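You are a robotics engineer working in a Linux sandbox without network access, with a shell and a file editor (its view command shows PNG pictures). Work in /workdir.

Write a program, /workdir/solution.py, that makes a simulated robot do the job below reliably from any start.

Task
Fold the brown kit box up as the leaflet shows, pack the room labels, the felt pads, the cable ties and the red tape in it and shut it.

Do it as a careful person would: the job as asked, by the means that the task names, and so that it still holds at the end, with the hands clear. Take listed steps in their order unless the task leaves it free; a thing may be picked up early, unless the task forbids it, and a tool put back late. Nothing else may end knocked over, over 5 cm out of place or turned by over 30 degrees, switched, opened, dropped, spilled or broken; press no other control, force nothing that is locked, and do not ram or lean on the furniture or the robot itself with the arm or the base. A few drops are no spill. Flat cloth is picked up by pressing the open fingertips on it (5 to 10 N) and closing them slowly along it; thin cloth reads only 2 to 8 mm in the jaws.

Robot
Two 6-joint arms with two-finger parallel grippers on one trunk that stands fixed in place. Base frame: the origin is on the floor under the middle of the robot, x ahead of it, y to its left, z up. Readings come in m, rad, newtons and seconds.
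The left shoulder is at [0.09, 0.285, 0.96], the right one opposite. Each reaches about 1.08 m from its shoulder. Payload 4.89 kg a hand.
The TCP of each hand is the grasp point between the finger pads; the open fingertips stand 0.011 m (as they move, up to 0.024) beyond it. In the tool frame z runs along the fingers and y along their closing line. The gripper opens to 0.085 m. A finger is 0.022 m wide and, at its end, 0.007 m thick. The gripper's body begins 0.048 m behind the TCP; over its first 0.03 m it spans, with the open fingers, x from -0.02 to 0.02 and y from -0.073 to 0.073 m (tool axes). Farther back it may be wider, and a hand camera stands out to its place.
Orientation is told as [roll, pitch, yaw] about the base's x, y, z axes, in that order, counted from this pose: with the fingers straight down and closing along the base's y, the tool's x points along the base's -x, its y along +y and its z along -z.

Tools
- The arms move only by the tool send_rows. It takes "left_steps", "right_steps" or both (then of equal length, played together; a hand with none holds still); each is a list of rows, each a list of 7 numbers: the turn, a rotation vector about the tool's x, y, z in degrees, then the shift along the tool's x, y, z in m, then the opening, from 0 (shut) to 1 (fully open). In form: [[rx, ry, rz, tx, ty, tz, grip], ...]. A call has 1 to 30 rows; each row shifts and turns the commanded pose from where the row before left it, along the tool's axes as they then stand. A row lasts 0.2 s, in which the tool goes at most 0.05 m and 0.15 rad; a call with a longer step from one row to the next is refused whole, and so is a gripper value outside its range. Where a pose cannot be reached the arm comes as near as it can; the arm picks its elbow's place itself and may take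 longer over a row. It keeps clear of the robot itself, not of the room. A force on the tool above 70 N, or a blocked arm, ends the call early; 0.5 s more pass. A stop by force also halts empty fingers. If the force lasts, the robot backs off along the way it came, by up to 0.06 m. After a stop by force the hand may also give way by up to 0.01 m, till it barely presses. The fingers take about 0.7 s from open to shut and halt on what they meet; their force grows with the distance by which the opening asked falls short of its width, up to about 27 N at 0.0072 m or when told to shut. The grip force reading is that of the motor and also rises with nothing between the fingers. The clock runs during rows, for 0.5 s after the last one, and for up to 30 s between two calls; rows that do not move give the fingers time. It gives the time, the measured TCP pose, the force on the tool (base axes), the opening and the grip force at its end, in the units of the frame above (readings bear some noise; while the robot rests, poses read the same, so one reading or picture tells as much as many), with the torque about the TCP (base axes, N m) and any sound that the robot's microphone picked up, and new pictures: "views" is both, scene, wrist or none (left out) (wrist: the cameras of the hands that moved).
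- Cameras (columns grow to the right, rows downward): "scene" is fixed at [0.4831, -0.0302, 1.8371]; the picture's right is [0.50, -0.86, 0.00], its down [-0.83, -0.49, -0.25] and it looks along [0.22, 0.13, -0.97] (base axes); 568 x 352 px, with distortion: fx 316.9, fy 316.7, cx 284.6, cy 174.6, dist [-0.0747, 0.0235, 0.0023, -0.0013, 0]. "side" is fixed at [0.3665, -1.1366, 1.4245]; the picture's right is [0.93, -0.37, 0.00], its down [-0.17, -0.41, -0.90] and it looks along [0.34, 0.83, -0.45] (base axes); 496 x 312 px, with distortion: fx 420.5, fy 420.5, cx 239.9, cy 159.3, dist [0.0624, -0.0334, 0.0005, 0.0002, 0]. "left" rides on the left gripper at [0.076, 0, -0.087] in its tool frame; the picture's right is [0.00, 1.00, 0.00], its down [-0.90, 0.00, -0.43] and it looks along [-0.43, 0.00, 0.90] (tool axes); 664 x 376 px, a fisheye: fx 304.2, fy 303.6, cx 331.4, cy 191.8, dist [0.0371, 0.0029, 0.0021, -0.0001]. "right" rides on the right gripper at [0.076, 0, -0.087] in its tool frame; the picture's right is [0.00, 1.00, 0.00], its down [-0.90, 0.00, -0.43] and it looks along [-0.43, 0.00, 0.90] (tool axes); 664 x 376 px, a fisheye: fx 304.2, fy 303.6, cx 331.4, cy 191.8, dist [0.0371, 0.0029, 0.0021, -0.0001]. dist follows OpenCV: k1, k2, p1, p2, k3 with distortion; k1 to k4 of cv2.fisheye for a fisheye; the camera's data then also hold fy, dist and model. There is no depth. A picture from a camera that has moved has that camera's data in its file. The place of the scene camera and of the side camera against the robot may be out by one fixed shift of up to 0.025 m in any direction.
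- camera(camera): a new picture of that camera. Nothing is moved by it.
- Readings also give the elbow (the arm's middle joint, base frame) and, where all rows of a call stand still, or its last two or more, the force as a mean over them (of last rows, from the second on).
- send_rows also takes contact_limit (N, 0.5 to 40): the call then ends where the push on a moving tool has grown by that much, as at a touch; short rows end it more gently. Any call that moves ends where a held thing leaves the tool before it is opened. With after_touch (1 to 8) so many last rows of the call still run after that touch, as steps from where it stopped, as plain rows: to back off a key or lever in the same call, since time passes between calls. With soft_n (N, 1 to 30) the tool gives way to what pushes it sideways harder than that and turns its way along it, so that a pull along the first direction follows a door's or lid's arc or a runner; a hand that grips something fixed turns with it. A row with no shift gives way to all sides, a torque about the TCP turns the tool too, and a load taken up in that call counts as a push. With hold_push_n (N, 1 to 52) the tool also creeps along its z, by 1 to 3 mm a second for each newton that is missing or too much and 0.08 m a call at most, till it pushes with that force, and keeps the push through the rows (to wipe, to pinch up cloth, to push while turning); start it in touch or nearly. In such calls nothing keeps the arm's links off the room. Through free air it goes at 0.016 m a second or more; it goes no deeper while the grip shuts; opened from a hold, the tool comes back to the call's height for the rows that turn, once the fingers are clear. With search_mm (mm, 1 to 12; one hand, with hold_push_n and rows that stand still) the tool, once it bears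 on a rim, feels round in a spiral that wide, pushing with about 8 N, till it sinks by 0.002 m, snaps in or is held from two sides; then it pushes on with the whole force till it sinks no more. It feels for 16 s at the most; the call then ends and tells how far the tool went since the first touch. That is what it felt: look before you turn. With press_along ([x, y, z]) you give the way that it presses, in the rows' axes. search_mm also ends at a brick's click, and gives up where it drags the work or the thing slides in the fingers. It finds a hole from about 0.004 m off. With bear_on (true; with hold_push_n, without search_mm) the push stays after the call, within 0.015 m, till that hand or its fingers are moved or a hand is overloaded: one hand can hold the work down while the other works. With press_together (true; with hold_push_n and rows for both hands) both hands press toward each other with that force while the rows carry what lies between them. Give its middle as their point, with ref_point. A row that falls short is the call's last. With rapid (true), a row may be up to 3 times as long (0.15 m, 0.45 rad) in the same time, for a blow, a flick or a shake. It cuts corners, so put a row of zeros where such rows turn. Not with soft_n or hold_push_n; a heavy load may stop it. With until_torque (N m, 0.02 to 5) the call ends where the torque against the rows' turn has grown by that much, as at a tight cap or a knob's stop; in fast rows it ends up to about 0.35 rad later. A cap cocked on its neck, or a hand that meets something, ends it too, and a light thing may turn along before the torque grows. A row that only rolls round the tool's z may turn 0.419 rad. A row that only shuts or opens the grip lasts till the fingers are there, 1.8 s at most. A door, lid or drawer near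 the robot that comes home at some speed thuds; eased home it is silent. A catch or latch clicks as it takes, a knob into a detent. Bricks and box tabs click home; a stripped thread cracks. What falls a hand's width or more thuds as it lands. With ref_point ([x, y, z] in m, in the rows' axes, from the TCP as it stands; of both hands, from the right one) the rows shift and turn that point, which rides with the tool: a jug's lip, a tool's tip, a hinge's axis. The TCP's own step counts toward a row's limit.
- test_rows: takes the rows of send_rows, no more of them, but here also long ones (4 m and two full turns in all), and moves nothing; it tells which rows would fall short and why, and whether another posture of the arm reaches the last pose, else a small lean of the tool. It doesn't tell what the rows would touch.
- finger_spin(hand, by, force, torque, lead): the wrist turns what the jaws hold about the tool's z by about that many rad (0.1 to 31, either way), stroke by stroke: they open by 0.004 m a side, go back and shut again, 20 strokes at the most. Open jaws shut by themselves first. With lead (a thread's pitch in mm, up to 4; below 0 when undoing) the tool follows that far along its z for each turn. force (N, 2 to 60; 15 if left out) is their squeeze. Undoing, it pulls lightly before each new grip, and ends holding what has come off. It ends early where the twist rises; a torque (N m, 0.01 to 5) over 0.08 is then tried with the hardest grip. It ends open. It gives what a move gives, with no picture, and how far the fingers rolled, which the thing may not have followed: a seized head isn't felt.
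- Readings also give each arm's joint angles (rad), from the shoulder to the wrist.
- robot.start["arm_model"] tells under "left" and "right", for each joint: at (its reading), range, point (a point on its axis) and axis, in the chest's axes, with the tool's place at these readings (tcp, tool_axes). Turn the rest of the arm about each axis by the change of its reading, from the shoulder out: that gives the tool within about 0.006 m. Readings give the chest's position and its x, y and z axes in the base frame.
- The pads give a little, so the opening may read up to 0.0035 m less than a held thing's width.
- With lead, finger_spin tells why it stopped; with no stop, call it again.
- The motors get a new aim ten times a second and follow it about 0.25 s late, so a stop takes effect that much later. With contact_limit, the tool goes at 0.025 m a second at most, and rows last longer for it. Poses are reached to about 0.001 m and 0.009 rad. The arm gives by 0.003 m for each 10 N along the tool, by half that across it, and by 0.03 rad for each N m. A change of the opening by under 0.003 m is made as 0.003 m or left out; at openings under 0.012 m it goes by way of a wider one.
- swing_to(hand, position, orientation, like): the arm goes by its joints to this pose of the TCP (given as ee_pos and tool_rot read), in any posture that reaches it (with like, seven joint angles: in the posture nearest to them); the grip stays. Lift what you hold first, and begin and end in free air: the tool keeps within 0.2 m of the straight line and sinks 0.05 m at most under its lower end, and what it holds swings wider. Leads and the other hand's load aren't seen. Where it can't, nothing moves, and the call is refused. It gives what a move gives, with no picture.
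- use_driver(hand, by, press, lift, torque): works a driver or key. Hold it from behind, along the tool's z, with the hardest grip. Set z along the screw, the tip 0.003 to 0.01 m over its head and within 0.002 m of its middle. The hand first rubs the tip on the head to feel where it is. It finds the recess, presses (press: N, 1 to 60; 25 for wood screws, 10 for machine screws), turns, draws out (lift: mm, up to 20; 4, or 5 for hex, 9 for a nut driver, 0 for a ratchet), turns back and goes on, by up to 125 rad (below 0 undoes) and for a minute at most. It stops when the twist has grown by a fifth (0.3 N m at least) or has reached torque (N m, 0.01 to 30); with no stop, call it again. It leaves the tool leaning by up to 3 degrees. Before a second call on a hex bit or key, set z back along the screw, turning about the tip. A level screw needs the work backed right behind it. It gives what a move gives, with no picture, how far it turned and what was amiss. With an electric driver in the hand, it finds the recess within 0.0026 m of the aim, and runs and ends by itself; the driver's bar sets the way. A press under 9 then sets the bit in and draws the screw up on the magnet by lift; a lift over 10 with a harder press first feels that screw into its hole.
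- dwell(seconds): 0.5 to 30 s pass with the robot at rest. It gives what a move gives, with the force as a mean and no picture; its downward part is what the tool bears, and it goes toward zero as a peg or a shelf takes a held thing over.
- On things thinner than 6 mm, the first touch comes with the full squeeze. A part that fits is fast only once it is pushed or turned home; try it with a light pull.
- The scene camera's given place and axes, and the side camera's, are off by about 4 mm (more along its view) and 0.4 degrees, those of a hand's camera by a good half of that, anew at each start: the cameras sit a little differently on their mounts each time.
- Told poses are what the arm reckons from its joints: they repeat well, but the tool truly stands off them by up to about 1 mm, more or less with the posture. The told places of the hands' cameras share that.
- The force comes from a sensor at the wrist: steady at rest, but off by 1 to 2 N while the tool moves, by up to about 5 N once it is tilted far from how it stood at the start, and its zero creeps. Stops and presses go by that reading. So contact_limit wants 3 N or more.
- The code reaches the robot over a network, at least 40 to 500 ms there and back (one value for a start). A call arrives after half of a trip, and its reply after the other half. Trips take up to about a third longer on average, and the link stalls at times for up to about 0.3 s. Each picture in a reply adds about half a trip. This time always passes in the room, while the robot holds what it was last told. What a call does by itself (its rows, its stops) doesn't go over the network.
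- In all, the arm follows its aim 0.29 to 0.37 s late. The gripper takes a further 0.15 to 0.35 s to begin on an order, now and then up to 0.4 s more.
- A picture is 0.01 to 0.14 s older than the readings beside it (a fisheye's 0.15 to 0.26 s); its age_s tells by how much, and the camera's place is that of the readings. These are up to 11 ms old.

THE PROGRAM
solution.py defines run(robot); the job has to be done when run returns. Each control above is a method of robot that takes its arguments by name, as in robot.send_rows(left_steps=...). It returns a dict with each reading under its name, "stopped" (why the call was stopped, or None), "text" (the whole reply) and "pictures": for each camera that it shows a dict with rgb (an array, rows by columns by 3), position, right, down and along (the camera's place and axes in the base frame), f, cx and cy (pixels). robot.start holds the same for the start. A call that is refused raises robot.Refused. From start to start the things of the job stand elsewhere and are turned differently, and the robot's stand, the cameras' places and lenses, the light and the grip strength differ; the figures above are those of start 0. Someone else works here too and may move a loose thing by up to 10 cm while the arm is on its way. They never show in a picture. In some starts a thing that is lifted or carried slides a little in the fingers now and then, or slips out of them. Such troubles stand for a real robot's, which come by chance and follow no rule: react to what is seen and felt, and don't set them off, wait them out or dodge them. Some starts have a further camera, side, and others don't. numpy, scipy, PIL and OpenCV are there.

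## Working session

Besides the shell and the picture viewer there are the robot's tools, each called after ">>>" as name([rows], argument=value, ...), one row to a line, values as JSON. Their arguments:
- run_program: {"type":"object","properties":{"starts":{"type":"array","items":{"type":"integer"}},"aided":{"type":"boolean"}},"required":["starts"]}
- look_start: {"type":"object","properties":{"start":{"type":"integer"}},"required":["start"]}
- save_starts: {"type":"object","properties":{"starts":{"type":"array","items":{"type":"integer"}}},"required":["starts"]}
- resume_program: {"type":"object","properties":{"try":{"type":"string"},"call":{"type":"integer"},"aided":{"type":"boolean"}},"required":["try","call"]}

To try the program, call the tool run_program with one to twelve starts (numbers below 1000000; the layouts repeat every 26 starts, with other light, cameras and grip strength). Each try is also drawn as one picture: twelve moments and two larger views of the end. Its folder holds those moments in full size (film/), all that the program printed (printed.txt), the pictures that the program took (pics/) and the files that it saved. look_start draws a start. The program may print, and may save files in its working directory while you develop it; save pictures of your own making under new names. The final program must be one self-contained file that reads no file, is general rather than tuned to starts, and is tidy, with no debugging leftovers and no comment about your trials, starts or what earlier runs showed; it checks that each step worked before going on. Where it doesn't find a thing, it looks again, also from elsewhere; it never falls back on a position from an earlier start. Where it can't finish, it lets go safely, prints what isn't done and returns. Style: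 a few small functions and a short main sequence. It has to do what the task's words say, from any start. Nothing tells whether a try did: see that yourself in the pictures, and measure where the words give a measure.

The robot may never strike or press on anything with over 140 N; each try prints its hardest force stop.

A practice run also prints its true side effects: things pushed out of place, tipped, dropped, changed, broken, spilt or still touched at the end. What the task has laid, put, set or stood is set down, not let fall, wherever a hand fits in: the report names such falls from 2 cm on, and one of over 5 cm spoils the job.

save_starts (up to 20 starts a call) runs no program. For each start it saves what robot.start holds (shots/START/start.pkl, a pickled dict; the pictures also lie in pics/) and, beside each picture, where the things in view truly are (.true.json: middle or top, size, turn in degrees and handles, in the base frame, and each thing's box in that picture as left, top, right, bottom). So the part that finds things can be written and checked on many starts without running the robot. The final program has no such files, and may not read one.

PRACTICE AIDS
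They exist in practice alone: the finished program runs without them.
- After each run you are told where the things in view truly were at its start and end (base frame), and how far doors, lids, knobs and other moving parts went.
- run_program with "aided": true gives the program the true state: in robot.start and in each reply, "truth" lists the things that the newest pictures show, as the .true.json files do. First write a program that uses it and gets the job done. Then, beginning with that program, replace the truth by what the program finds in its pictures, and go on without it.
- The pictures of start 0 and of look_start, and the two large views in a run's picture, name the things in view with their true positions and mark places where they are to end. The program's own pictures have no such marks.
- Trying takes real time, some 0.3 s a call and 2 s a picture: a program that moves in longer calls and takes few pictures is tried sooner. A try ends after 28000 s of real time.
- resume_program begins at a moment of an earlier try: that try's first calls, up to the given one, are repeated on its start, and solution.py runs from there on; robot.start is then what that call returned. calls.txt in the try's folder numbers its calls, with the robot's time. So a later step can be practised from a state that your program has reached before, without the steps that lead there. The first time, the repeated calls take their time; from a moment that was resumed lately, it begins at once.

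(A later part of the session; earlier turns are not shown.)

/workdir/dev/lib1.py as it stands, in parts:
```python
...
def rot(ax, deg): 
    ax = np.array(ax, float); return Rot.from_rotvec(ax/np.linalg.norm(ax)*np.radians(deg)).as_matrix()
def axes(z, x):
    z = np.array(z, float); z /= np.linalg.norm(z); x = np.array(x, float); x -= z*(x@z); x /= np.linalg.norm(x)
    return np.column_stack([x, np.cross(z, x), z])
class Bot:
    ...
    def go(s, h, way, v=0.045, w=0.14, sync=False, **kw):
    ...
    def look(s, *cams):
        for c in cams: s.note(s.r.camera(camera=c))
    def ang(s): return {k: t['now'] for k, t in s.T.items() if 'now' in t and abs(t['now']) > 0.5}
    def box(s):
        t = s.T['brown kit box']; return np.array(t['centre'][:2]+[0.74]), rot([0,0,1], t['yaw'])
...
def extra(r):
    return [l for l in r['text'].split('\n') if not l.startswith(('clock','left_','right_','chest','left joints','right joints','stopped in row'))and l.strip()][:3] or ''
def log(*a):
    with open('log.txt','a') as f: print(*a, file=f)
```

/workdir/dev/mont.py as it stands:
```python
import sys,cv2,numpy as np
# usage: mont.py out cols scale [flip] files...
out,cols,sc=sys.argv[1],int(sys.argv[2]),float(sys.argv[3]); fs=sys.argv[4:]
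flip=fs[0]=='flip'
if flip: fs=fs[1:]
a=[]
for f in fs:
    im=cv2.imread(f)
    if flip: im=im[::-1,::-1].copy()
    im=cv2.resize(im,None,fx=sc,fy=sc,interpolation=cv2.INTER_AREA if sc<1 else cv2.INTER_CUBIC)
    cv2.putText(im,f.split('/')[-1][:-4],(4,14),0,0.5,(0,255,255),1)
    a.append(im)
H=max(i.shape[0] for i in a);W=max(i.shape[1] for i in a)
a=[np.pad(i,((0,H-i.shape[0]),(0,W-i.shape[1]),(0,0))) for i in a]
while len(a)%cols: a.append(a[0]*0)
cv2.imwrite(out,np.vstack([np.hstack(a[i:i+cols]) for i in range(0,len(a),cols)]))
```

```bash
cd /workdir; cat > dev/lib2.py <<'E'
PAN = {  # parent, hinge point, outward direction
 'right side': (None,(96.5,0),(1,0)), 'left side': (None,(-96.5,0),(-1,0)),
 'right front ear': ('right side',(0,-83.2),(0,-1)), 'right back ear': ('right side',(0,83.2),(0,1)),
 'left front ear': ('left side',(0,-83.2),(0,-1)), 'left back ear': ('left side',(0,83.2),(0,1)),
 'front wall': (None,(0,-86.5),(0,-1)), 'wall top': ('front wall',(0,-141.5),(0,-1)), 'inner wall': ('wall top',(0,-148.3),(0,-1)),
 'back wall': (None,(0,86.5),(0,1)), 'lid': ('back wall',(0,141.5),(0,1)), 'lid flap': ('lid',(0,304.5),(0,1)),
 'right lid wing': ('lid',(92,0),(1,0)), 'left lid wing': ('lid',(-92,0),(-1,0))}
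def fk(name, A):
    if name is None: return np.eye(3), np.zeros(3)
    par, p, u = PAN[name]; R, t = fk(par, A)
    Q = rot(np.cross([*u,0],[0,0,1]), A.get(name,0)); p = np.array([*p,1.5])
    return R @ Q, t + R @ (p - Q @ p)
def on(name, A, x, y, z=1.5):
    R, t = fk(name, A); return t + R @ [x,y,z]
def tipz(w): return np.sqrt(57.15**2-(w/2-5.5)**2)-32.8
STILL = [(None,None,None)]
class X(Bot):
    def upd(s, look=True):
        if look: s.look('scene')
        s.o, s.B = s.box()
    def W(s, p): return s.o + s.B @ np.array(p, float)/1000
    def P(s, p, R, w=0, f=0):
        # fingertip p (box mm), R in box frame, opening w mm, f: which pad (+1/-1 along tool y, 0 middle)
        return (s.W(np.array(p,float) - R @ [0, f*w/2, tipz(w)]), s.B @ R, w/85)
    def up(s, h, z):
        p = s.cmd[h][0].copy(); p[2] = 0.74+z/1000; return (p, None, None)
    def hold(s, h, x, y, z, xd, z0=3):
        R = axes(z, xd)
        s.go(h, [s.P((x,y,130),R), s.P((x,y,14+z0),R)])
        s.go(h, [s.P((x,y,z0-10),R)], v=0.003, contact_limit=4)
        s.go(h, [(s.cmd[h][0]-[0,0,0.015], None, None)], v=0.003); s.say('hold', h)
    def say(s, tag, h):
        r = s.last; t = s.T['brown kit box']
        sh = lambda k: ''.join(w[0] for w in k.split()).upper() if k not in ('lid',) else 'LID'
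        log(tag, 't%.0f' % r['clock'], 'e', np.round((np.array(r[h+'_ee_pos'])-s.cmd[h][0])*1000).astype(int), 'F', r[h+'_force'], 'w%.1f' % (r[h+'_gripper_width']*1000), 'STOP' if r['stopped'] else '', t['centre'], t['yaw'], t['tilt'], ' '.join('%s=%.0f' % (sh(k), v) for k, v in s.ang().items() if k not in s.hide), extra(r))
    hide = ()
    def side(s, h, name, y, xd, edge=151, top=132, pre=7):
        par, p, u = PAN[name]; u = np.array([*u,0.]); p = np.array([*p,1.5]); t = np.cross([0,0,1],u)
        p = p + y*np.abs(t); L = edge - abs(p@u)
        R = axes(-0.05*u-[0,0,1], xd); f = np.sign(R[:,1]@u)
        Z = np.array([0,0,1.])
        pt = lambda r, z: s.P(p+u*r+Z*(z-1.5), R, 85, f)
        arc = lambda a, r, n=0, dz=0: pt(r*np.cos(np.radians(a))+n*np.sin(np.radians(a)), 1.5+dz+r*np.sin(np.radians(a))-n*np.cos(np.radians(a)))
        s.go(h, [pt(L+8,110), pt(L+8,12), pt(L+7,3), pt(L+7,-3)]+STILL+[pt(r,-3) for r in np.linspace(L+5,L-pre,5)]+STILL*2); s.say('edge', h)
        s.go(h, [arc(a,L-pre,0,-4) for a in range(3,61,3)]+STILL*2); s.say('lift', h)
        s.go(h, [arc(a,L-9.5,1.5) for a in np.linspace(70,top,12)]+STILL*2, views='scene'); s.say('over', h)
        s.go(h, [arc(a,L-9.5,1.5) for a in np.linspace(top,top-55,5)]+[pt(15,110)], views='scene'); s.say('free', h)
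    def ear(s, h, sx, sy, top=133, r=45):
        name = ('right' if sx>0 else 'left')+(' front ear' if sy<0 else ' back ear')
        A = {PAN[name][0]: s.T[PAN[name][0]]['now']}
        R = axes([0,0,-1], [sx*0.5,sy,0])
        pt = lambda a, dz=0: s.P(on(name, {**A, name: a}, sx*(96.5+32), sy*(83.2+r), -11)+[0,0,dz], R)
        s.go(h, [pt(-12,80), pt(-12)]+[pt(a) for a in np.linspace(0,top,16)]+STILL*2, views='scene'); s.say(name, h)
        s.go(h, [pt(a) for a in np.linspace(top,top-55,5)]+[pt(top-55,80)], views='scene'); s.say('free', h)
E
cat > dev/e4.py <<'E'
def run(robot):
    b = X(robot); b.upd()
    b.hold('left', 0, -55, [0,0.42,-1], [0,-1,0]); b.upd()
    b.side('right', 'right side', 50, [0,1,0]); b.upd(0)
    b.side('right', 'left side', 50, [0,1,0]); b.upd(0)
    b.ear('right', 1, 1); b.upd(0)
    b.ear('right', -1, 1); b.upd(0)
    b.go('left', [b.up('left', 120), b.P((0,-250,150), axes([0,0,-1],[0,-1,0]))])
    b.hold('right', 0, 45, [0,-0.42,-1], [0,1,0]); b.upd()
    b.ear('left', 1, -1); b.upd(0)
    b.ear('left', -1, -1); b.upd(0)
E
cat dev/lib1.py dev/lib2.py dev/e4.py > solution.py
```

```text
(no output)
```

>>> run_program(starts=[19], aided=true)

```text
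start 19: the program ran to its end; ended at 90 s after 26 calls; force stops 1, the hardest at 70 N; side effects: sundries box is still touched; picture: runs/013_start19/film.png
truly, at the start (base frame, m): brown kit box middle [0.746, -0.049, 0.741], turned -176.0 degrees; room labels middle [0.885, 0.35, 0.753], turned -88.0 degrees; brown kit box inside top [0.746, -0.05, 0.743], turned -176.0 degrees; felt pads middle [0.817, 0.296, 0.754], turned -96.0 degrees; cable ties middle [0.69, 0.337, 0.753], turned -89.0 degrees; red tape middle [0.757, 0.361, 0.753], turned -91.0 degrees; brown kit box right side middle [0.622, -0.057, 0.741], turned to 0.0 degrees (shut 90.0, open 0.0); brown kit box right front ear middle [0.614, 0.055, 0.741], turned to -0.0 degrees (shut 90.0, open 0.0); brown kit box right back ear middle [0.63, -0.169, 0.741], turned to 0.0 degrees (shut 90.0, open 0.0); brown kit box front wall middle [0.738, 0.065, 0.741], turned to -0.0 degrees (shut 90.0, open 0.0); brown kit box back wall middle [0.754, -0.163, 0.741], turned to -0.0 degrees (shut 90.0, open 0.0); brown kit box wall top middle [0.736, 0.096, 0.741], turned to -0.0 degrees (shut 90.0, open 0.0); brown kit box right lid wing middle [0.648, -0.283, 0.741], turned to 0.0 degrees (shut 90.0, open 0.0); brown kit box inner wall middle [0.734, 0.126, 0.741], turned to -0.0 degrees (shut 90.0, open 0.0); brown kit box lid middle [0.761, -0.271, 0.741], turned to 0.0 degrees (shut 90.0, open 0.0); goods tray middle [0.79, 0.326, 0.746], turned -91.0 degrees
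truly, at the end (base frame, m): brown kit box middle [0.71, -0.015, 0.741], turned 178.0 degrees; room labels middle [0.885, 0.35, 0.753], turned -88.0 degrees; brown kit box inside top [0.709, -0.017, 0.743], turned 178.0 degrees; felt pads middle [0.817, 0.296, 0.754], turned -96.0 degrees; cable ties middle [0.69, 0.337, 0.753], turned -89.0 degrees; red tape middle [0.757, 0.361, 0.753], turned -91.0 degrees; brown kit box back wall middle [0.705, -0.129, 0.741], turned to 0.1 degrees (shut 90.0, open 0.0); brown kit box left side middle [0.818, -0.019, 0.767], turned to 65.3 degrees (shut 90.0, open 0.0); brown kit box left back ear middle [0.813, -0.131, 0.767], turned to 1.0 degrees (shut 90.0, open 0.0); brown kit box left front ear middle [0.811, 0.092, 0.771], turned to 22.7 degrees (shut 90.0, open 0.0); brown kit box right side middle [0.585, -0.011, 0.742], turned to 0.3 degrees (shut 90.0, open 0.0); brown kit box right back ear middle [0.582, -0.123, 0.742], turned to 0.7 degrees (shut 90.0, open 0.0); brown kit box lid middle [0.702, -0.238, 0.742], turned to -0.1 degrees (shut 90.0, open 0.0); brown kit box front wall middle [0.714, 0.099, 0.742], turned to 0.0 degrees (shut 90.0, open 0.0); brown kit box wall top middle [0.715, 0.13, 0.742], turned to 0.0 degrees (shut 90.0, open 0.0); brown kit box inner wall middle [0.716, 0.16, 0.742], turned to 0.0 degrees (shut 90.0, open 0.0)
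truly, parts that move: brown kit box right side turns from 90 (shut) to 0 (open) degrees: 0 at the start, 0 to 0.3 on the way, 0.3 at the end; brown kit box right front ear turns from 90 (shut) to 0 (open) degrees: -0 at the start, -0 to 0.1 on the way, -0 at the end; brown kit box right back ear turns from 90 (shut) to 0 (open) degrees: 0 at the start, 0 to 0.7 on the way, 0.7 at the end; brown kit box front wall turns from 90 (shut) to 0 (open) degrees: -0 at the start, -0 to -0 on the way, 0 at the end; brown kit box back wall turns from 90 (shut) to 0 (open) degrees: -0 at the start, -0 to 0.1 on the way, 0.1 at the end; brown kit box wall top turns from 90 (shut) to 0 (open) degrees: -0 at the start, -0 to -0 on the way, 0 at the end; brown kit box right lid wing turns from 90 (shut) to 0 (open) degrees: 0 at the start, 0 to 0 on the way, 0 at the end; brown kit box inner wall turns from 90 (shut) to 0 (open) degrees: -0 at the start, -0 to -0 on the way, 0 at the end
```

```bash
cd /workdir; cut -c1-220 runs/013_start19/log.txt
```

```text
hold t9 e [ 0  0 15] F [-9.6, 2.8, 30.7] w0.0  [0.746, -0.049, 0.741] -176.0 0  
edge t15 e [-6  0  2] F [-16.7, -3.1, 4.8] w85.7  [0.747, -0.049, 0.741] -176.0 0  
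lift t21 e [0 0 1] F [0.0, 0.0, 0.0] w85.2  [0.75, -0.048, 0.741] -175.0 0  
over t24 e [-1  0  1] F [-0.2, 0.0, -0.1] w85.2  [0.75, -0.048, 0.741] -175.0 0  
free t27 e [0 0 1] F [-0.4, -0.2, 0.1] w85.2  [0.75, -0.048, 0.741] -175.0 0  
edge t32 e [ 4 -1  3] F [13.3, -2.4, 0.1] w85.7  [0.748, -0.048, 0.741] -176.0 0  
lift t37 e [ 3 -2  5] F [8.9, -3.3, 5.3] w85.7  [0.747, -0.048, 0.741] -176.0 0 LS=55 
over t41 e [0 0 3] F [2.2, -0.2, 3.2] w85.2  [0.747, -0.048, 0.741] -176.0 0 LS=124 
free t45 e [0 0 0] F [-0.1, 0.5, -0.3] w85.2  [0.747, -0.048, 0.741] -176.0 0 LS=65 
right back ear t47 e [0 0 0] F [-1.2, -0.2, 4.8] w4.1 STOP [0.747, -0.048, 0.741] -176.0 0 LS=65 ['stops so far: 1, the hardest at 70 N']
free t51 e [ 0 -1 -1] F [-0.1, -0.1, -0.2] w0.0  [0.747, -0.048, 0.741] -176.0 0 LS=65 ['stops so far: 1, the hardest at 70 N']
left back ear t58 e [0 0 0] F [1.0, -3.7, 2.8] w0.0  [0.711, -0.014, 0.741] 179.0 0 LS=84 LBE=1 ['stops so far: 1, the hardest at 70 N']
free t60 e [ 0  0 -1] F [-0.2, -0.1, 0.1] w0.0  [0.709, -0.015, 0.741] 178.0 0 LS=65 LBE=1 ['stops so far: 1, the hardest at 70 N']
hold t70 e [ 0  0 15] F [-9.2, -0.1, 30.2] w0.0  [0.709, -0.015, 0.741] 178.0 0 LS=65 LBE=1 ['stops so far: 1, the hardest at 70 N']
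right front ear t78 e [ 2  0 13] F [0.2, 0.6, 0.6] w0.0  [0.709, -0.015, 0.741] 178.0 0 RBE=1 LS=65 LBE=1 ['stops so far: 1, the hardest at 70 N']
free t80 e [ 1  1 12] F [-0.1, -0.8, -0.3] w0.0  [0.709, -0.015, 0.741] 178.0 0 RBE=1 LS=65 LBE=1 ['stops so far: 1, the hardest at 70 N']
left front ear t87 e [ 2  1 14] F [0.2, 0.6, 0.3] w0.0  [0.709, -0.015, 0.741] 178.0 0 RBE=1 LFE=23 LS=65 LBE=1 ['stops so far: 1, the hardest at 70 N']
free t89 e [ 1  1 14] F [-0.3, 0.4, 0.2] w0.0  [0.71, -0.015, 0.741] 178.0 0 RBE=1 LFE=23 LS=65 LBE=1 ['stops so far: 1, the hardest at 70 N']
```

View /workdir/runs/013_start19/film.png

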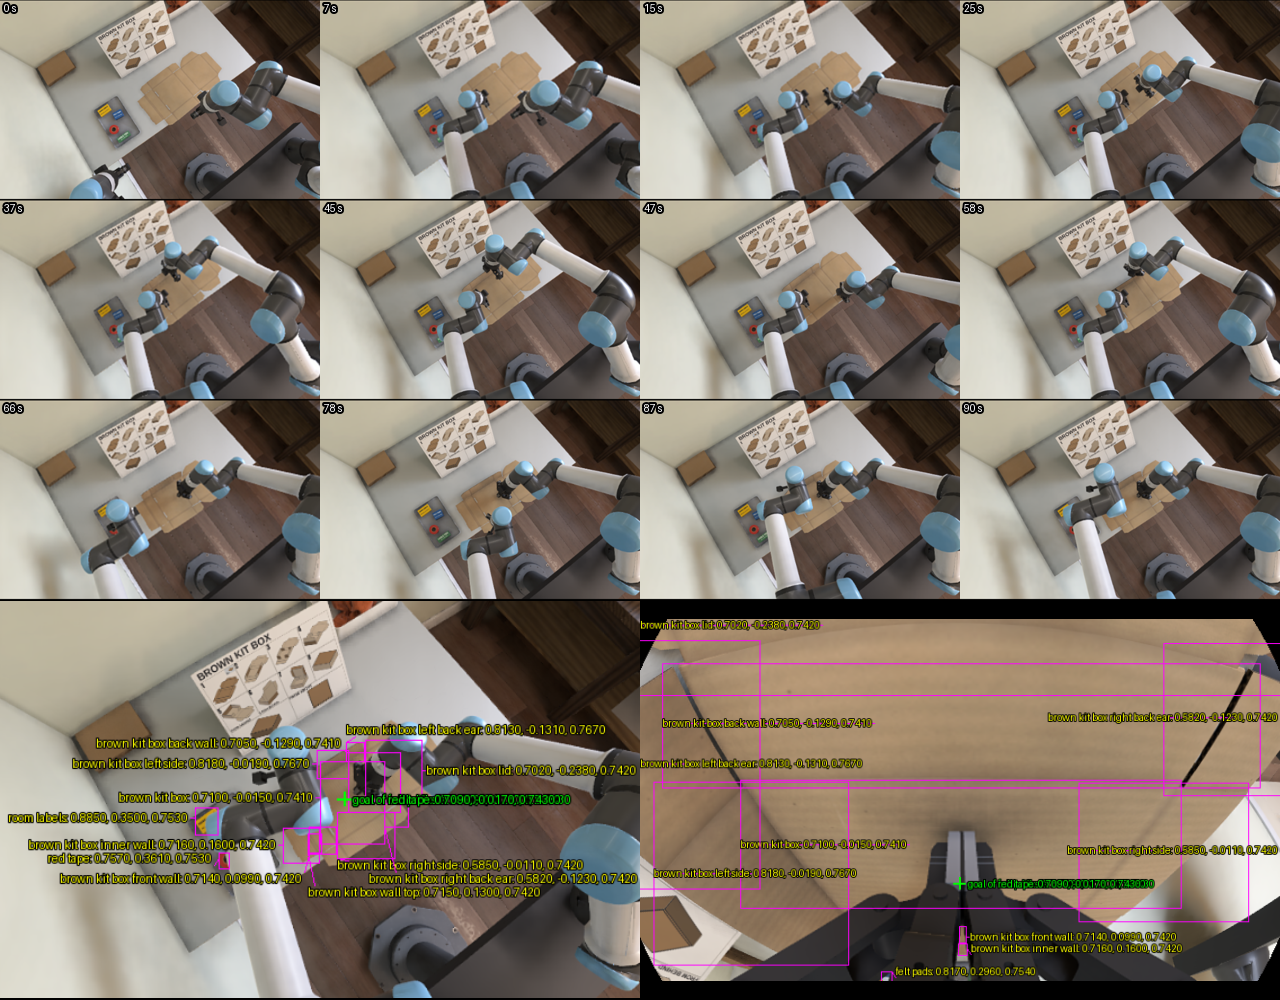

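```bash
cd /workdir; cat > dev/e5.py <<'E'
def hold2(b, h, x, y, z, xd, N=40, bias=np.zeros(3)):
    R = axes(z, xd)
    b.go(h, [b.P((x,y,130),R), b.P((x,y,17),R)]+STILL*3); f0 = np.array(b.last[h+'_force'])
    b.go(h, [b.P((x,y,-7),R)], v=0.003, contact_limit=4)
    for k in range(4):
        F = np.array(b.last[h+'_force'])-f0; d = (F - [0,0,N] + bias)*[0.00025,0.00025,0.0004]
        b.go(h, [(b.cmd[h][0]+d/2,None,None),(b.cmd[h][0]+d,None,None)]+STILL*2); b.say('hold', h)
def run(robot):
    b = X(robot); b.upd(); h = 'right'
    hold2(b, 'left', 0, -55, [0,0.42,-1], [0,-1,0]); b.upd()
    u = np.array([-1.,0,0]); Z = np.array([0,0,1.]); L = 54.5; p = np.array([-96.5,40,0])
    first = True
    for tilt, dz, pre, n in [(t,d,p_,n) for n in (1,4) for t in (0.045,0.1) for d in (1.5,6) for p_ in (2.5,4.5,7)]:
        R = axes(-tilt*u-Z, [0,1,0]); f = np.sign(R[:,1]@u)
        pt = lambda r, z: b.P(p+u*r+Z*z, R, 85, f)
        if first: b.go(h, [pt(L+8,110), pt(L+8,12)]); first = False
        b.go(h, [pt(L+6,4)]+STILL*2); f0 = np.array(b.last[h+'_force'])
        b.go(h, [pt(L+5,-dz)]+[pt(r,-dz) for r in np.linspace(L+3,L-pre-dz*0.5,3)]+STILL*2); F1 = b.B.T@(b.last[h+'_force']-f0)
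        b.go(h, [pt(L-pre,z) for z in np.linspace(-dz,6,n+1)[1:]]+STILL*3); F2 = b.B.T@(b.last[h+'_force']-f0)
        log(tilt, dz, pre, n, F1.round(0), F2.round(0), 'OK' if F2[0] < -2.5 else '--')
        b.go(h, [pt(L-pre,1), pt(L+6,1)])
        if pre == 7: b.look('right'); b.upd(0); b.say('', h)
E
cat dev/lib1.py dev/lib2.py dev/e5.py > solution.py
```

```text
(no output)
```

>>> run_program(starts=[19,14], aided=true)

```text
start 19: the program ran to its end; ended at 200 s after 113 calls; force stops 0; side effects: sundries box is still touched; picture: runs/014_start19/film.png
truly, at the start (base frame, m): brown kit box middle [0.746, -0.049, 0.741], turned -176.0 degrees; room labels middle [0.885, 0.35, 0.753], turned -88.0 degrees; brown kit box inside top [0.746, -0.05, 0.743], turned -176.0 degrees; felt pads middle [0.817, 0.296, 0.754], turned -96.0 degrees; cable ties middle [0.69, 0.337, 0.753], turned -89.0 degrees; red tape middle [0.757, 0.361, 0.753], turned -91.0 degrees; brown kit box right side middle [0.622, -0.057, 0.741], turned to 0.0 degrees (shut 90.0, open 0.0); brown kit box right front ear middle [0.614, 0.055, 0.741], turned to -0.0 degrees (shut 90.0, open 0.0); brown kit box right back ear middle [0.63, -0.169, 0.741], turned to 0.0 degrees (shut 90.0, open 0.0); brown kit box front wall middle [0.738, 0.065, 0.741], turned to -0.0 degrees (shut 90.0, open 0.0); brown kit box back wall middle [0.754, -0.163, 0.741], turned to -0.0 degrees (shut 90.0, open 0.0); brown kit box wall top middle [0.736, 0.096, 0.741], turned to -0.0 degrees (shut 90.0, open 0.0); brown kit box right lid wing middle [0.648, -0.283, 0.741], turned to 0.0 degrees (shut 90.0, open 0.0); brown kit box inner wall middle [0.734, 0.126, 0.741], turned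 to -0.0 degrees (shut 90.0, open 0.0); brown kit box lid middle [0.761, -0.271, 0.741], turned to 0.0 degrees (shut 90.0, open 0.0); goods tray middle [0.79, 0.326, 0.746], turned -91.0 degrees
truly, at the end (base frame, m): brown kit box middle [0.733, -0.049, 0.741], turned 176.0 degrees; room labels middle [0.885, 0.35, 0.753], turned -88.0 degrees; brown kit box inside top [0.733, -0.05, 0.743], turned 176.0 degrees; felt pads middle [0.817, 0.296, 0.754], turned -96.0 degrees; cable ties middle [0.69, 0.337, 0.753], turned -89.0 degrees; red tape middle [0.757, 0.361, 0.753], turned -91.0 degrees; brown kit box left side middle [0.857, -0.058, 0.742], turned to 0.9 degrees (shut 90.0, open 0.0); brown kit box front wall middle [0.742, 0.065, 0.742], turned to 0.1 degrees (shut 90.0, open 0.0); brown kit box left back ear middle [0.849, -0.17, 0.742], turned to -0.0 degrees (shut 90.0, open 0.0); brown kit box wall top middle [0.744, 0.096, 0.742], turned to -0.0 degrees (shut 90.0, open 0.0); brown kit box inner wall middle [0.746, 0.126, 0.742], turned to -0.0 degrees (shut 90.0, open 0.0); brown kit box left front ear middle [0.865, 0.055, 0.742], turned to 0.0 degrees (shut 90.0, open 0.0); brown kit box right front ear middle [0.618, 0.072, 0.742], turned to 0.0 degrees (shut 90.0, open 0.0); brown kit box back wall middle [0.725, -0.163, 0.741], turned to 0.0 degrees (shut 90.0, open 0.0); brown kit box right side middle [0.61, -0.04, 0.742], turned to 0.1 degrees (shut 90.0, open 0.0); brown kit box left lid wing middle [0.83, -0.283, 0.742], turned to 0.0 degrees (shut 90.0, open 0.0)
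truly, parts that move: brown kit box right side turns from 90 (shut) to 0 (open) degrees: 0 at the start, 0 to 0.1 on the way, 0.1 at the end; brown kit box right front ear turns from 90 (shut) to 0 (open) degrees: -0 at the start, -0 to -0 on the way, 0 at the end; brown kit box right back ear turns from 90 (shut) to 0 (open) degrees: 0 at the start, 0 to 0 on the way, 0 at the end; brown kit box front wall turns from 90 (shut) to 0 (open) degrees: -0 at the start, -0 to 0.1 on the way, 0.1 at the end; brown kit box back wall turns from 90 (shut) to 0 (open) degrees: -0 at the start, -0 to -0 on the way, 0 at the end; brown kit box wall top turns from 90 (shut) to 0 (open) degrees: -0 at the start, -0 to -0 on the way, -0 at the end; brown kit box right lid wing turns from 90 (shut) to 0 (open) degrees: 0 at the start, 0 to 0 on the way, 0 at the end; brown kit box inner wall turns from 90 (shut) to 0 (open) degrees: -0 at the start, -0 to -0 on the way, -0 at the end

start 14: the program ran to its end; ended at 170 s after 113 calls; force stops 0; side effects: sundries box is still touched; picture: runs/014_start14/film.png
truly, at the start (base frame, m): brown kit box middle [0.792, -0.118, 0.741], turned 177.0 degrees; room labels middle [0.895, 0.31, 0.753], turned -87.0 degrees; brown kit box inside top [0.791, -0.12, 0.743], turned 177.0 degrees; felt pads middle [0.828, 0.255, 0.754], turned -95.0 degrees; cable ties middle [0.7, 0.295, 0.753], turned -88.0 degrees; red tape middle [0.767, 0.32, 0.753], turned -90.0 degrees; brown kit box right back ear middle [0.662, -0.224, 0.741], turned to 0.0 degrees (shut 90.0, open 0.0); brown kit box right side middle [0.668, -0.112, 0.741], turned to 0.0 degrees (shut 90.0, open 0.0); brown kit box right lid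 wing middle [0.666, -0.339, 0.741], turned to 0.0 degrees (shut 90.0, open 0.0); brown kit box right front ear middle [0.674, 0.001, 0.741], turned to -0.0 degrees (shut 90.0, open 0.0); goods tray middle [0.8, 0.285, 0.746], turned -90.0 degrees
truly, at the end (base frame, m): brown kit box middle [0.781, -0.117, 0.741], turned 170.0 degrees; room labels middle [0.895, 0.31, 0.753], turned -87.0 degrees; brown kit box inside top [0.78, -0.119, 0.743], turned 170.0 degrees; felt pads middle [0.828, 0.255, 0.754], turned -95.0 degrees; cable ties middle [0.7, 0.295, 0.753], turned -88.0 degrees; red tape middle [0.767, 0.32, 0.753], turned -90.0 degrees; brown kit box left side middle [0.903, -0.139, 0.742], turned to 0.8 degrees (shut 90.0, open 0.0); brown kit box front wall middle [0.8, -0.005, 0.742], turned to 0.1 degrees (shut 90.0, open 0.0); brown kit box left back ear middle [0.883, -0.25, 0.742], turned to -0.0 degrees (shut 90.0, open 0.0); brown kit box wall top middle [0.806, 0.026, 0.742], turned to -0.0 degrees (shut 90.0, open 0.0); brown kit box inner wall middle [0.811, 0.056, 0.742], turned to -0.0 degrees (shut 90.0, open 0.0); brown kit box left front ear middle [0.922, -0.028, 0.742], turned to 0.0 degrees (shut 90.0, open 0.0); brown kit box right front ear middle [0.678, 0.015, 0.742], turned to 0.0 degrees (shut 90.0, open 0.0); brown kit box back wall middle [0.761, -0.23, 0.741], turned to 0.0 degrees (shut 90.0, open 0.0); brown kit box right side middle [0.658, -0.096, 0.742], turned to 0.1 degrees (shut 90.0, open 0.0); brown kit box left lid wing middle [0.853, -0.36, 0.742], turned to 0.1 degrees (shut 90.0, open 0.0)
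truly, parts that move: brown kit box right back ear turns from 90 (shut) to 0 (open) degrees: 0 at the start, 0 to 0 on the way, 0 at the end; brown kit box right side turns from 90 (shut) to 0 (open) degrees: 0 at the start, 0 to 0.1 on the way, 0.1 at the end; brown kit box right lid wing turns from 90 (shut) to 0 (open) degrees: 0 at the start, 0 to 0 on the way, 0 at the end; brown kit box right front ear turns from 90 (shut) to 0 (open) degrees: -0 at the start, -0 to -0 on the way, 0 at the end; brown kit box front wall turns from 90 (shut) to 0 (open) degrees: -0 at the start, -0 to 0.1 on the way, 0.1 at the end; brown kit box wall top turns from 90 (shut) to 0 (open) degrees: -0 at the start, -0 to -0 on the way, -0 at the end; brown kit box inner wall turns from 90 (shut) to 0 (open) degrees: 0 at the start, 0 to 0 on the way, -0 at the end; brown kit box left front ear turns from 90 (shut) to 0 (open) degrees: -0 at the start, -0 to -0 on the way, 0 at the end
```

```bash
cd /workdir; for s in 19 14; do cut -c1-120 runs/014_start$s/log.txt; done
```

```text
hold t9 e [ 0  0 15] F [-9.9, 4.1, 30.2] w0.0  [0.746, -0.049, 0.741] -176.0 0  
hold t11 e [ 2 -1 20] F [-8.4, 1.0, 38.8] w0.0  [0.746, -0.049, 0.741] -176.0 0  
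hold t12 e [ 3 -1 21] F [-2.3, -0.6, 39.5] w0.0  [0.746, -0.049, 0.741] -176.0 0  
hold t14 e [ 4 -1 21] F [-1.3, 1.2, 39.1] w0.0  [0.746, -0.049, 0.741] -176.0 0  
0.045 1.5 2.5 1 [-9. -0.  1.] [-5. -0. -2.] OK
0.045 1.5 4.5 1 [-12.   0.  -0.] [-9.  0. -2.] OK
0.045 1.5 7 1 [-14.   2.   1.] [-10.   3.  -1.] OK
 t41 e [ 0 -1  1] F [-0.2, 0.2, 0.2] w85.2  [0.743, -0.049, 0.741] -177.0 0 LS=1 
0.045 6 2.5 1 [-13.  -1.   7.] [-6.  1. -1.] OK
0.045 6 4.5 1 [-17.   0.   6.] [-7.  2. -1.] OK
0.045 6 7 1 [-18.   0.   6.] [-8.  3. -0.] OK
 t62 e [0 0 1] F [0.0, 0.1, 0.0] w85.2  [0.741, -0.049, 0.741] -179.0 0 LS=1 
0.1 1.5 2.5 1 [-8. -0.  1.] [-6.  0. -1.] OK
0.1 1.5 4.5 1 [-13.  -0.   0.] [-10.   0.  -1.] OK
0.1 1.5 7 1 [-16.   1.   0.] [-11.   1.  -1.] OK
 t84 e [ 0 -1  1] F [0.2, 0.2, 0.0] w85.2  [0.739, -0.049, 0.741] -179.0 0 LS=1 
0.1 6 2.5 1 [-8.  0.  7.] [-5.  0. -2.] OK
0.1 6 4.5 1 [-15.  -1.   5.] [-8. -0. -1.] OK
0.1 6 7 1 [-19.   1.   5.] [-8.  2. -1.] OK
 t106 e [0 0 0] F [-0.5, -0.3, 0.0] w85.2  [0.738, -0.049, 0.741] 179.0 0 LS=1 
0.045 1.5 2.5 4 [-8. -1.  0.] [-6.  1. -2.] OK
0.045 1.5 4.5 4 [-12.  -0.   0.] [-9.  2. -1.] OK
0.045 1.5 7 4 [-17.   1.   1.] [-11.   4.  -1.] OK
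 t129 e [0 0 1] F [-0.7, -0.1, 0.1] w85.2  [0.736, -0.049, 0.741] 178.0 0 LS=1 
0.045 6 2.5 4 [-13.  -1.   4.] [-5.  1. -2.] OK
0.045 6 4.5 4 [-17.  -1.   5.] [-7.  1. -0.] OK
0.045 6 7 4 [-18.   2.   4.] [-9.  3. -1.] OK
 t152 e [1 0 1] F [-0.1, 0.3, 0.2] w85.2  [0.735, -0.049, 0.741] 177.0 0 LS=1 
0.1 1.5 2.5 4 [-5.  0. -0.] [-2.  0. -1.] --
0.1 1.5 4.5 4 [-12.  -0.   0.] [-8.  1. -2.] OK
0.1 1.5 7 4 [-14.   0.  -0.] [-11.   2.  -1.] OK
 t176 e [1 0 2] F [-0.9, 0.3, 0.4] w85.2  [0.734, -0.049, 0.741] 177.0 0 LS=1 
0.1 6 2.5 4 [-7. -0.  5.] [-1. -0. -0.] --
0.1 6 4.5 4 [-13.   0.   5.] [-4.  1. -1.] OK
0.1 6 7 4 [-17.   0.   4.] [-10.   2.  -1.] OK
 t199 e [ 1 -1  2] F [-0.2, 0.4, 0.1] w85.2  [0.733, -0.049, 0.741] 176.0 0 LS=1 
hold t8 e [ 0  0 15] F [-7.6, 2.4, 27.6] w0.0  [0.792, -0.118, 0.741] 177.0 0  
hold t10 e [ 2 -1 20] F [-4.2, 1.3, 35.1] w0.0  [0.792, -0.118, 0.741] 177.0 0  
hold t11 e [ 3 -1 22] F [-2.7, -0.3, 38.6] w0.0  [0.792, -0.118, 0.741] 177.0 0  
hold t12 e [ 4 -1 22] F [1.9, -0.6, 37.9] w0.0  [0.792, -0.118, 0.741] 177.0 0  
0.045 1.5 2.5 1 [-7. -0.  2.] [-4. -1. -1.] OK
0.045 1.5 4.5 1 [-10.  -1.   0.] [-6.  0. -1.] OK
0.045 1.5 7 1 [-13.   0.  -1.] [-11.   3.  -1.] OK
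 t35 e [0 0 1] F [0.2, 0.7, -0.4] w85.1  [0.789, -0.118, 0.741] 176.0 0 LS=1 
0.045 6 2.5 1 [-12.  -1.   7.] [-4.  0. -1.] OK
0.045 6 4.5 1 [-15.  -1.   5.] [-7.  1. -1.] OK
0.045 6 7 1 [-17.   0.   5.] [-7.  2. -1.] OK
 t53 e [0 0 1] F [-0.1, 0.4, 0.1] w85.1  [0.787, -0.118, 0.741] 175.0 0 LS=1 
0.1 1.5 2.5 1 [-6.  0.  2.] [-4.  0. -2.] OK
0.1 1.5 4.5 1 [-10.  -0.   1.] [-10.  -0.  -0.] OK
0.1 1.5 7 1 [-15.   1.   0.] [-10.   2.   0.] OK
 t72 e [ 1 -1  1] F [0.1, 0.1, -0.4] w85.1  [0.785, -0.118, 0.741] 174.0 0 LS=1 
0.1 6 2.5 1 [-12.  -2.   5.] [-5. -0. -1.] OK
0.1 6 4.5 1 [-16.  -1.   5.] [-8. -0. -1.] OK
0.1 6 7 1 [-19.  -0.   4.] [-9.  1. -1.] OK
 t90 e [0 0 1] F [0.5, 0.0, 0.1] w85.1  [0.784, -0.118, 0.741] 173.0 0 LS=1 
0.045 1.5 2.5 4 [-4. -0.  0.] [-3. -1. -2.] OK
0.045 1.5 4.5 4 [-11.  -1.  -1.] [-7. -0. -2.] OK
0.045 1.5 7 4 [-14.   1.   1.] [-10.   3.  -1.] OK
 t110 e [1 0 1] F [0.6, 0.5, -0.1] w85.1  [0.783, -0.118, 0.741] 172.0 0 LS=1 
0.045 6 2.5 4 [-11.  -0.   5.] [-4. -1. -2.] OK
0.045 6 4.5 4 [-14.  -1.   6.] [-6. -0. -1.] OK
0.045 6 7 4 [-17.   0.   3.] [-7.  1. -2.] OK
 t130 e [1 0 1] F [0.7, 0.1, 0.2] w85.1  [0.782, -0.118, 0.741] 171.0 0 LS=1 
0.1 1.5 2.5 4 [-3. -1.  2.] [ 0.  0. -1.] --
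0.1 1.5 4.5 4 [-9. -0. -0.] [-6.  1. -2.] OK
0.1 1.5 7 4 [-13.   0.   0.] [-9.  1. -1.] OK
 t150 e [2 0 1] F [1.0, 0.1, 0.1] w85.1  [0.781, -0.118, 0.741] 171.0 0 LS=1 
0.1 6 2.5 4 [-6.  1.  7.] [0. 0. 0.] --
0.1 6 4.5 4 [-12.  -0.   4.] [-5.  0. -2.] OK
0.1 6 7 4 [-17.  -0.   3.] [-9.  1. -2.] OK
 t170 e [ 2 -1  1] F [0.4, -0.8, 0.3] w85.1  [0.781, -0.117, 0.741] 170.0 0 LS=1 
```

```bash
cd /workdir; python3 - <<'E'
s=open('dev/lib2.py').read()
a=s.index("    def hold(s"); b=s.index("    def say(s")
s=s[:a]+'''    def hold(s, h, x, y, z, xd, N=38, z0=3):
        R = axes(z, xd)
        s.go(h, [s.P((x,y,130),R), s.P((x,y,z0+12),R)]+STILL*3); f0 = np.array(s.last[h+'_force'])
        s.go(h, [s.P((x,y,z0-10),R)], v=0.003, contact_limit=4)
        for k in range(3):
            F = np.array(s.last[h+'_force'])-f0; d = (F - [0,0,N])*[0.00025,0.00025,0.00045]
            s.go(h, [(s.cmd[h][0]+d/2,None,None),(s.cmd[h][0]+d,None,None)]+STILL*2)
        s.say('hold', h)
    def release(s, h):
        s.go(h, [(s.cmd[h][0]+[0,0,0.03],None,None), s.up(h,130)]+STILL*2, sync=True)
'''+s[b:]
a=s.index("        s.go(h, [pt(L+8,110)"); b=s.index("        s.go(h, [arc(a,L-9.5,1.5) for a in np.linspace(70")
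s=s[:a]+'''        s.go(h, [pt(L+8,110), pt(L+8,12)])
        for k in range(3):
            s.go(h, [pt(L+7,4), pt(L+6,-3)]+[pt(r,-3) for r in np.linspace(L+3,L-pre,3)]+STILL*2); s.say('edge', h)
            s.go(h, [pt(L-pre,10)]+STILL*3); s.say('lift', h)
            if (s.B@u)@s.last[h+'_force'] > 2.5: break
            s.go(h, [pt(L+8,12)], views='scene'); s.upd(0)
        else: raise SystemError('no lift')
        s.go(h, [arc(a,L-pre,0,-2) for a in range(18,61,6)])
'''+s[b:]
s=s.replace("pre=7","pre=6")
open('dev/lib2.py','w').write(s)
s=open('dev/e4.py').read()
s=s.replace("b.go('left', [b.up('left', 120), b.P","b.release('left'); b.go('left', [b.P")
open('dev/e4.py','w').write(s)
E
cat dev/lib1.py dev/lib2.py dev/e4.py > solution.py
```

```text
(no output)
```

>>> run_program(starts=[19], aided=true)

```text
start 19: the program crashed; ended at 36 s after 17 calls; force stops 0; side effects: sundries box is still touched; picture: runs/015_start19/film.png
truly, at the start (base frame, m): brown kit box middle [0.746, -0.049, 0.741], turned -176.0 degrees; room labels middle [0.885, 0.35, 0.753], turned -88.0 degrees; brown kit box inside top [0.746, -0.05, 0.743], turned -176.0 degrees; felt pads middle [0.817, 0.296, 0.754], turned -96.0 degrees; cable ties middle [0.69, 0.337, 0.753], turned -89.0 degrees; red tape middle [0.757, 0.361, 0.753], turned -91.0 degrees; brown kit box right side middle [0.622, -0.057, 0.741], turned to 0.0 degrees (shut 90.0, open 0.0); brown kit box right front ear middle [0.614, 0.055, 0.741], turned to -0.0 degrees (shut 90.0, open 0.0); brown kit box right back ear middle [0.63, -0.169, 0.741], turned to 0.0 degrees (shut 90.0, open 0.0); brown kit box front wall middle [0.738, 0.065, 0.741], turned to -0.0 degrees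 (shut 90.0, open 0.0); brown kit box back wall middle [0.754, -0.163, 0.741], turned to -0.0 degrees (shut 90.0, open 0.0); brown kit box wall top middle [0.736, 0.096, 0.741], turned to -0.0 degrees (shut 90.0, open 0.0); brown kit box right lid wing middle [0.648, -0.283, 0.741], turned to 0.0 degrees (shut 90.0, open 0.0); brown kit box inner wall middle [0.734, 0.126, 0.741], turned to -0.0 degrees (shut 90.0, open 0.0); brown kit box lid middle [0.761, -0.271, 0.741], turned to 0.0 degrees (shut 90.0, open 0.0); goods tray middle [0.79, 0.326, 0.746], turned -91.0 degrees
truly, at the end (base frame, m): brown kit box middle [0.749, -0.048, 0.741], turned -175.0 degrees; room labels middle [0.885, 0.35, 0.753], turned -88.0 degrees; brown kit box inside top [0.749, -0.05, 0.743], turned -175.0 degrees; felt pads middle [0.817, 0.296, 0.754], turned -96.0 degrees; cable ties middle [0.69, 0.337, 0.753], turned -89.0 degrees; red tape middle [0.757, 0.361, 0.753], turned -91.0 degrees; brown kit box right side middle [0.625, -0.058, 0.742], turned to 0.1 degrees (shut 90.0, open 0.0); brown kit box front wall middle [0.74, 0.066, 0.742], turned to 0.7 degrees (shut 90.0, open 0.0); brown kit box right back ear middle [0.635, -0.171, 0.742], turned to 0.0 degrees (shut 90.0, open 0.0); brown kit box wall top middle [0.737, 0.096, 0.742], turned to 0.0 degrees (shut 90.0, open 0.0); brown kit box inner wall middle [0.735, 0.127, 0.743], turned to 0.0 degrees (shut 90.0, open 0.0); brown kit box right front ear middle [0.616, 0.054, 0.742], turned to 0.2 degrees (shut 90.0, open 0.0); brown kit box left front ear middle [0.863, 0.074, 0.742], turned to 0.7 degrees (shut 90.0, open 0.0); brown kit box back wall middle [0.759, -0.162, 0.742], turned to 0.0 degrees (shut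 90.0, open 0.0); brown kit box left side middle [0.873, -0.038, 0.742], turned to 0.1 degrees (shut 90.0, open 0.0); brown kit box right lid wing middle [0.655, -0.284, 0.742], turned to 0.0 degrees (shut 90.0, open 0.0)
truly, parts that move: brown kit box right side turns from 90 (shut) to 0 (open) degrees: 0 at the start, 0 to 7.7 on the way, 0.1 at the end; brown kit box right front ear turns from 90 (shut) to 0 (open) degrees: -0 at the start, -0 to 0.2 on the way, 0.2 at the end; brown kit box right back ear turns from 90 (shut) to 0 (open) degrees: 0 at the start, 0 to 0 on the way, 0 at the end; brown kit box front wall turns from 90 (shut) to 0 (open) degrees: -0 at the start, -0 to 0.7 on the way, 0.7 at the end; brown kit box back wall turns from 90 (shut) to 0 (open) degrees: -0 at the start, -1 to -0 on the way, 0 at the end; brown kit box wall top turns from 90 (shut) to 0 (open) degrees: -0 at the start, -0 to -0 on the way, 0 at the end; brown kit box right lid wing turns from 90 (shut) to 0 (open) degrees: 0 at the start, 0 to 0 on the way, 0 at the end; brown kit box inner wall turns from 90 (shut) to 0 (open) degrees: -0 at the start, -0 to -0 on the way, 0 at the end
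Traceback (most recent call last):
  File "solution.py", line 132, in run
    b.side('right', 'right side', 50, [0,1,0]); b.upd(0)
    ~~~~~~^^^^^^^^^^^^^^^^^^^^^^^^^^^^^^^^^^^^
  File "solution.py", line 118, in side
    else: raise SystemError('no lift')
          ^^^^^^^^^^^^^^^^^^^^^^^^^^^^
SystemError: no lift
```

```bash
cd /workdir; cut -c1-160 runs/015_start19/log.txt; tail -3 runs/015_start19/calls.txt | cut -c1-200
```

```text
hold t12 e [ 4 -1 20] F [-4.2, 0.4, 38.7] w0.0  [0.746, -0.049, 0.741] -176.0 0  
edge t20 e [-5  0  1] F [-16.0, -3.2, 4.5] w86.4  [0.746, -0.049, 0.741] -176.0 0  
lift t22 e [0 0 0] F [-0.2, -0.5, -1.5] w85.2 STOP [0.749, -0.048, 0.742] -175.0 1 RS=8 FW=1 BW=-1 LFE=1 
edge t27 e [-8  0  2] F [-22.7, -4.4, 6.5] w85.7  [0.749, -0.048, 0.741] -175.0 0 FW=1 LFE=1 
lift t28 e [-1  1  2] F [-0.2, 0.0, 0.6] w85.2  [0.749, -0.048, 0.741] -175.0 0 FW=1 LFE=1 
edge t32 e [-8  0  2] F [-22.9, -4.1, 6.8] w85.7  [0.749, -0.048, 0.741] -175.0 0 FW=1 LFE=1 
lift t34 e [-1  1  1] F [-0.2, 0.2, -0.2] w85.2  [0.749, -0.048, 0.741] -175.0 0 FW=1 LFE=1 
15 32.2 s send_rows
16 34.1 s send_rows
17 35.3 s send_rows
```

```bash
cd /workdir; cat runs/015_start19/calls.txt | cut -c1-200; ls runs/015_start19/pics; cat runs/015_start19/printed.txt | head
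```

```text
1 0.2 s camera
2 5.0 s send_rows
3 7.0 s send_rows
4 8.8 s send_rows
5 10.6 s send_rows
6 12.4 s send_rows
7 12.7 s camera
8 17.8 s send_rows
9 20.2 s send_rows
10 21.9 s send_rows
11 24.1 s send_rows
12 26.6 s send_rows
13 28.4 s send_rows
14 29.6 s send_rows
15 32.2 s send_rows
16 34.1 s send_rows
17 35.3 s send_rows
000_left.json
000_left.png
000_right.json
000_right.png
000_scene.json
000_scene.png
000_side.json
000_side.png
001_scene.json
001_scene.png
009_scene.json
009_scene.png
014_scene.json
014_scene.png
017_scene.json
017_scene.png
020_scene.json
020_scene.png
Traceback (most recent call last):
  File "solution.py", line 132, in run
    b.side('right', 'right side', 50, [0,1,0]); b.upd(0)
    ~~~~~~^^^^^^^^^^^^^^^^^^^^^^^^^^^^^^^^^^^^
  File "solution.py", line 118, in side
    else: raise SystemError('no lift')
```

```bash
cd /workdir; python3 dev/mont.py view/m0.png 2 1.0 runs/015_start19/pics/000_scene.png runs/015_start19/pics/000_side.png runs/015_start19/pics/000_right.png runs/015_start19/pics/014_scene.png
```

```text
(no output)
```

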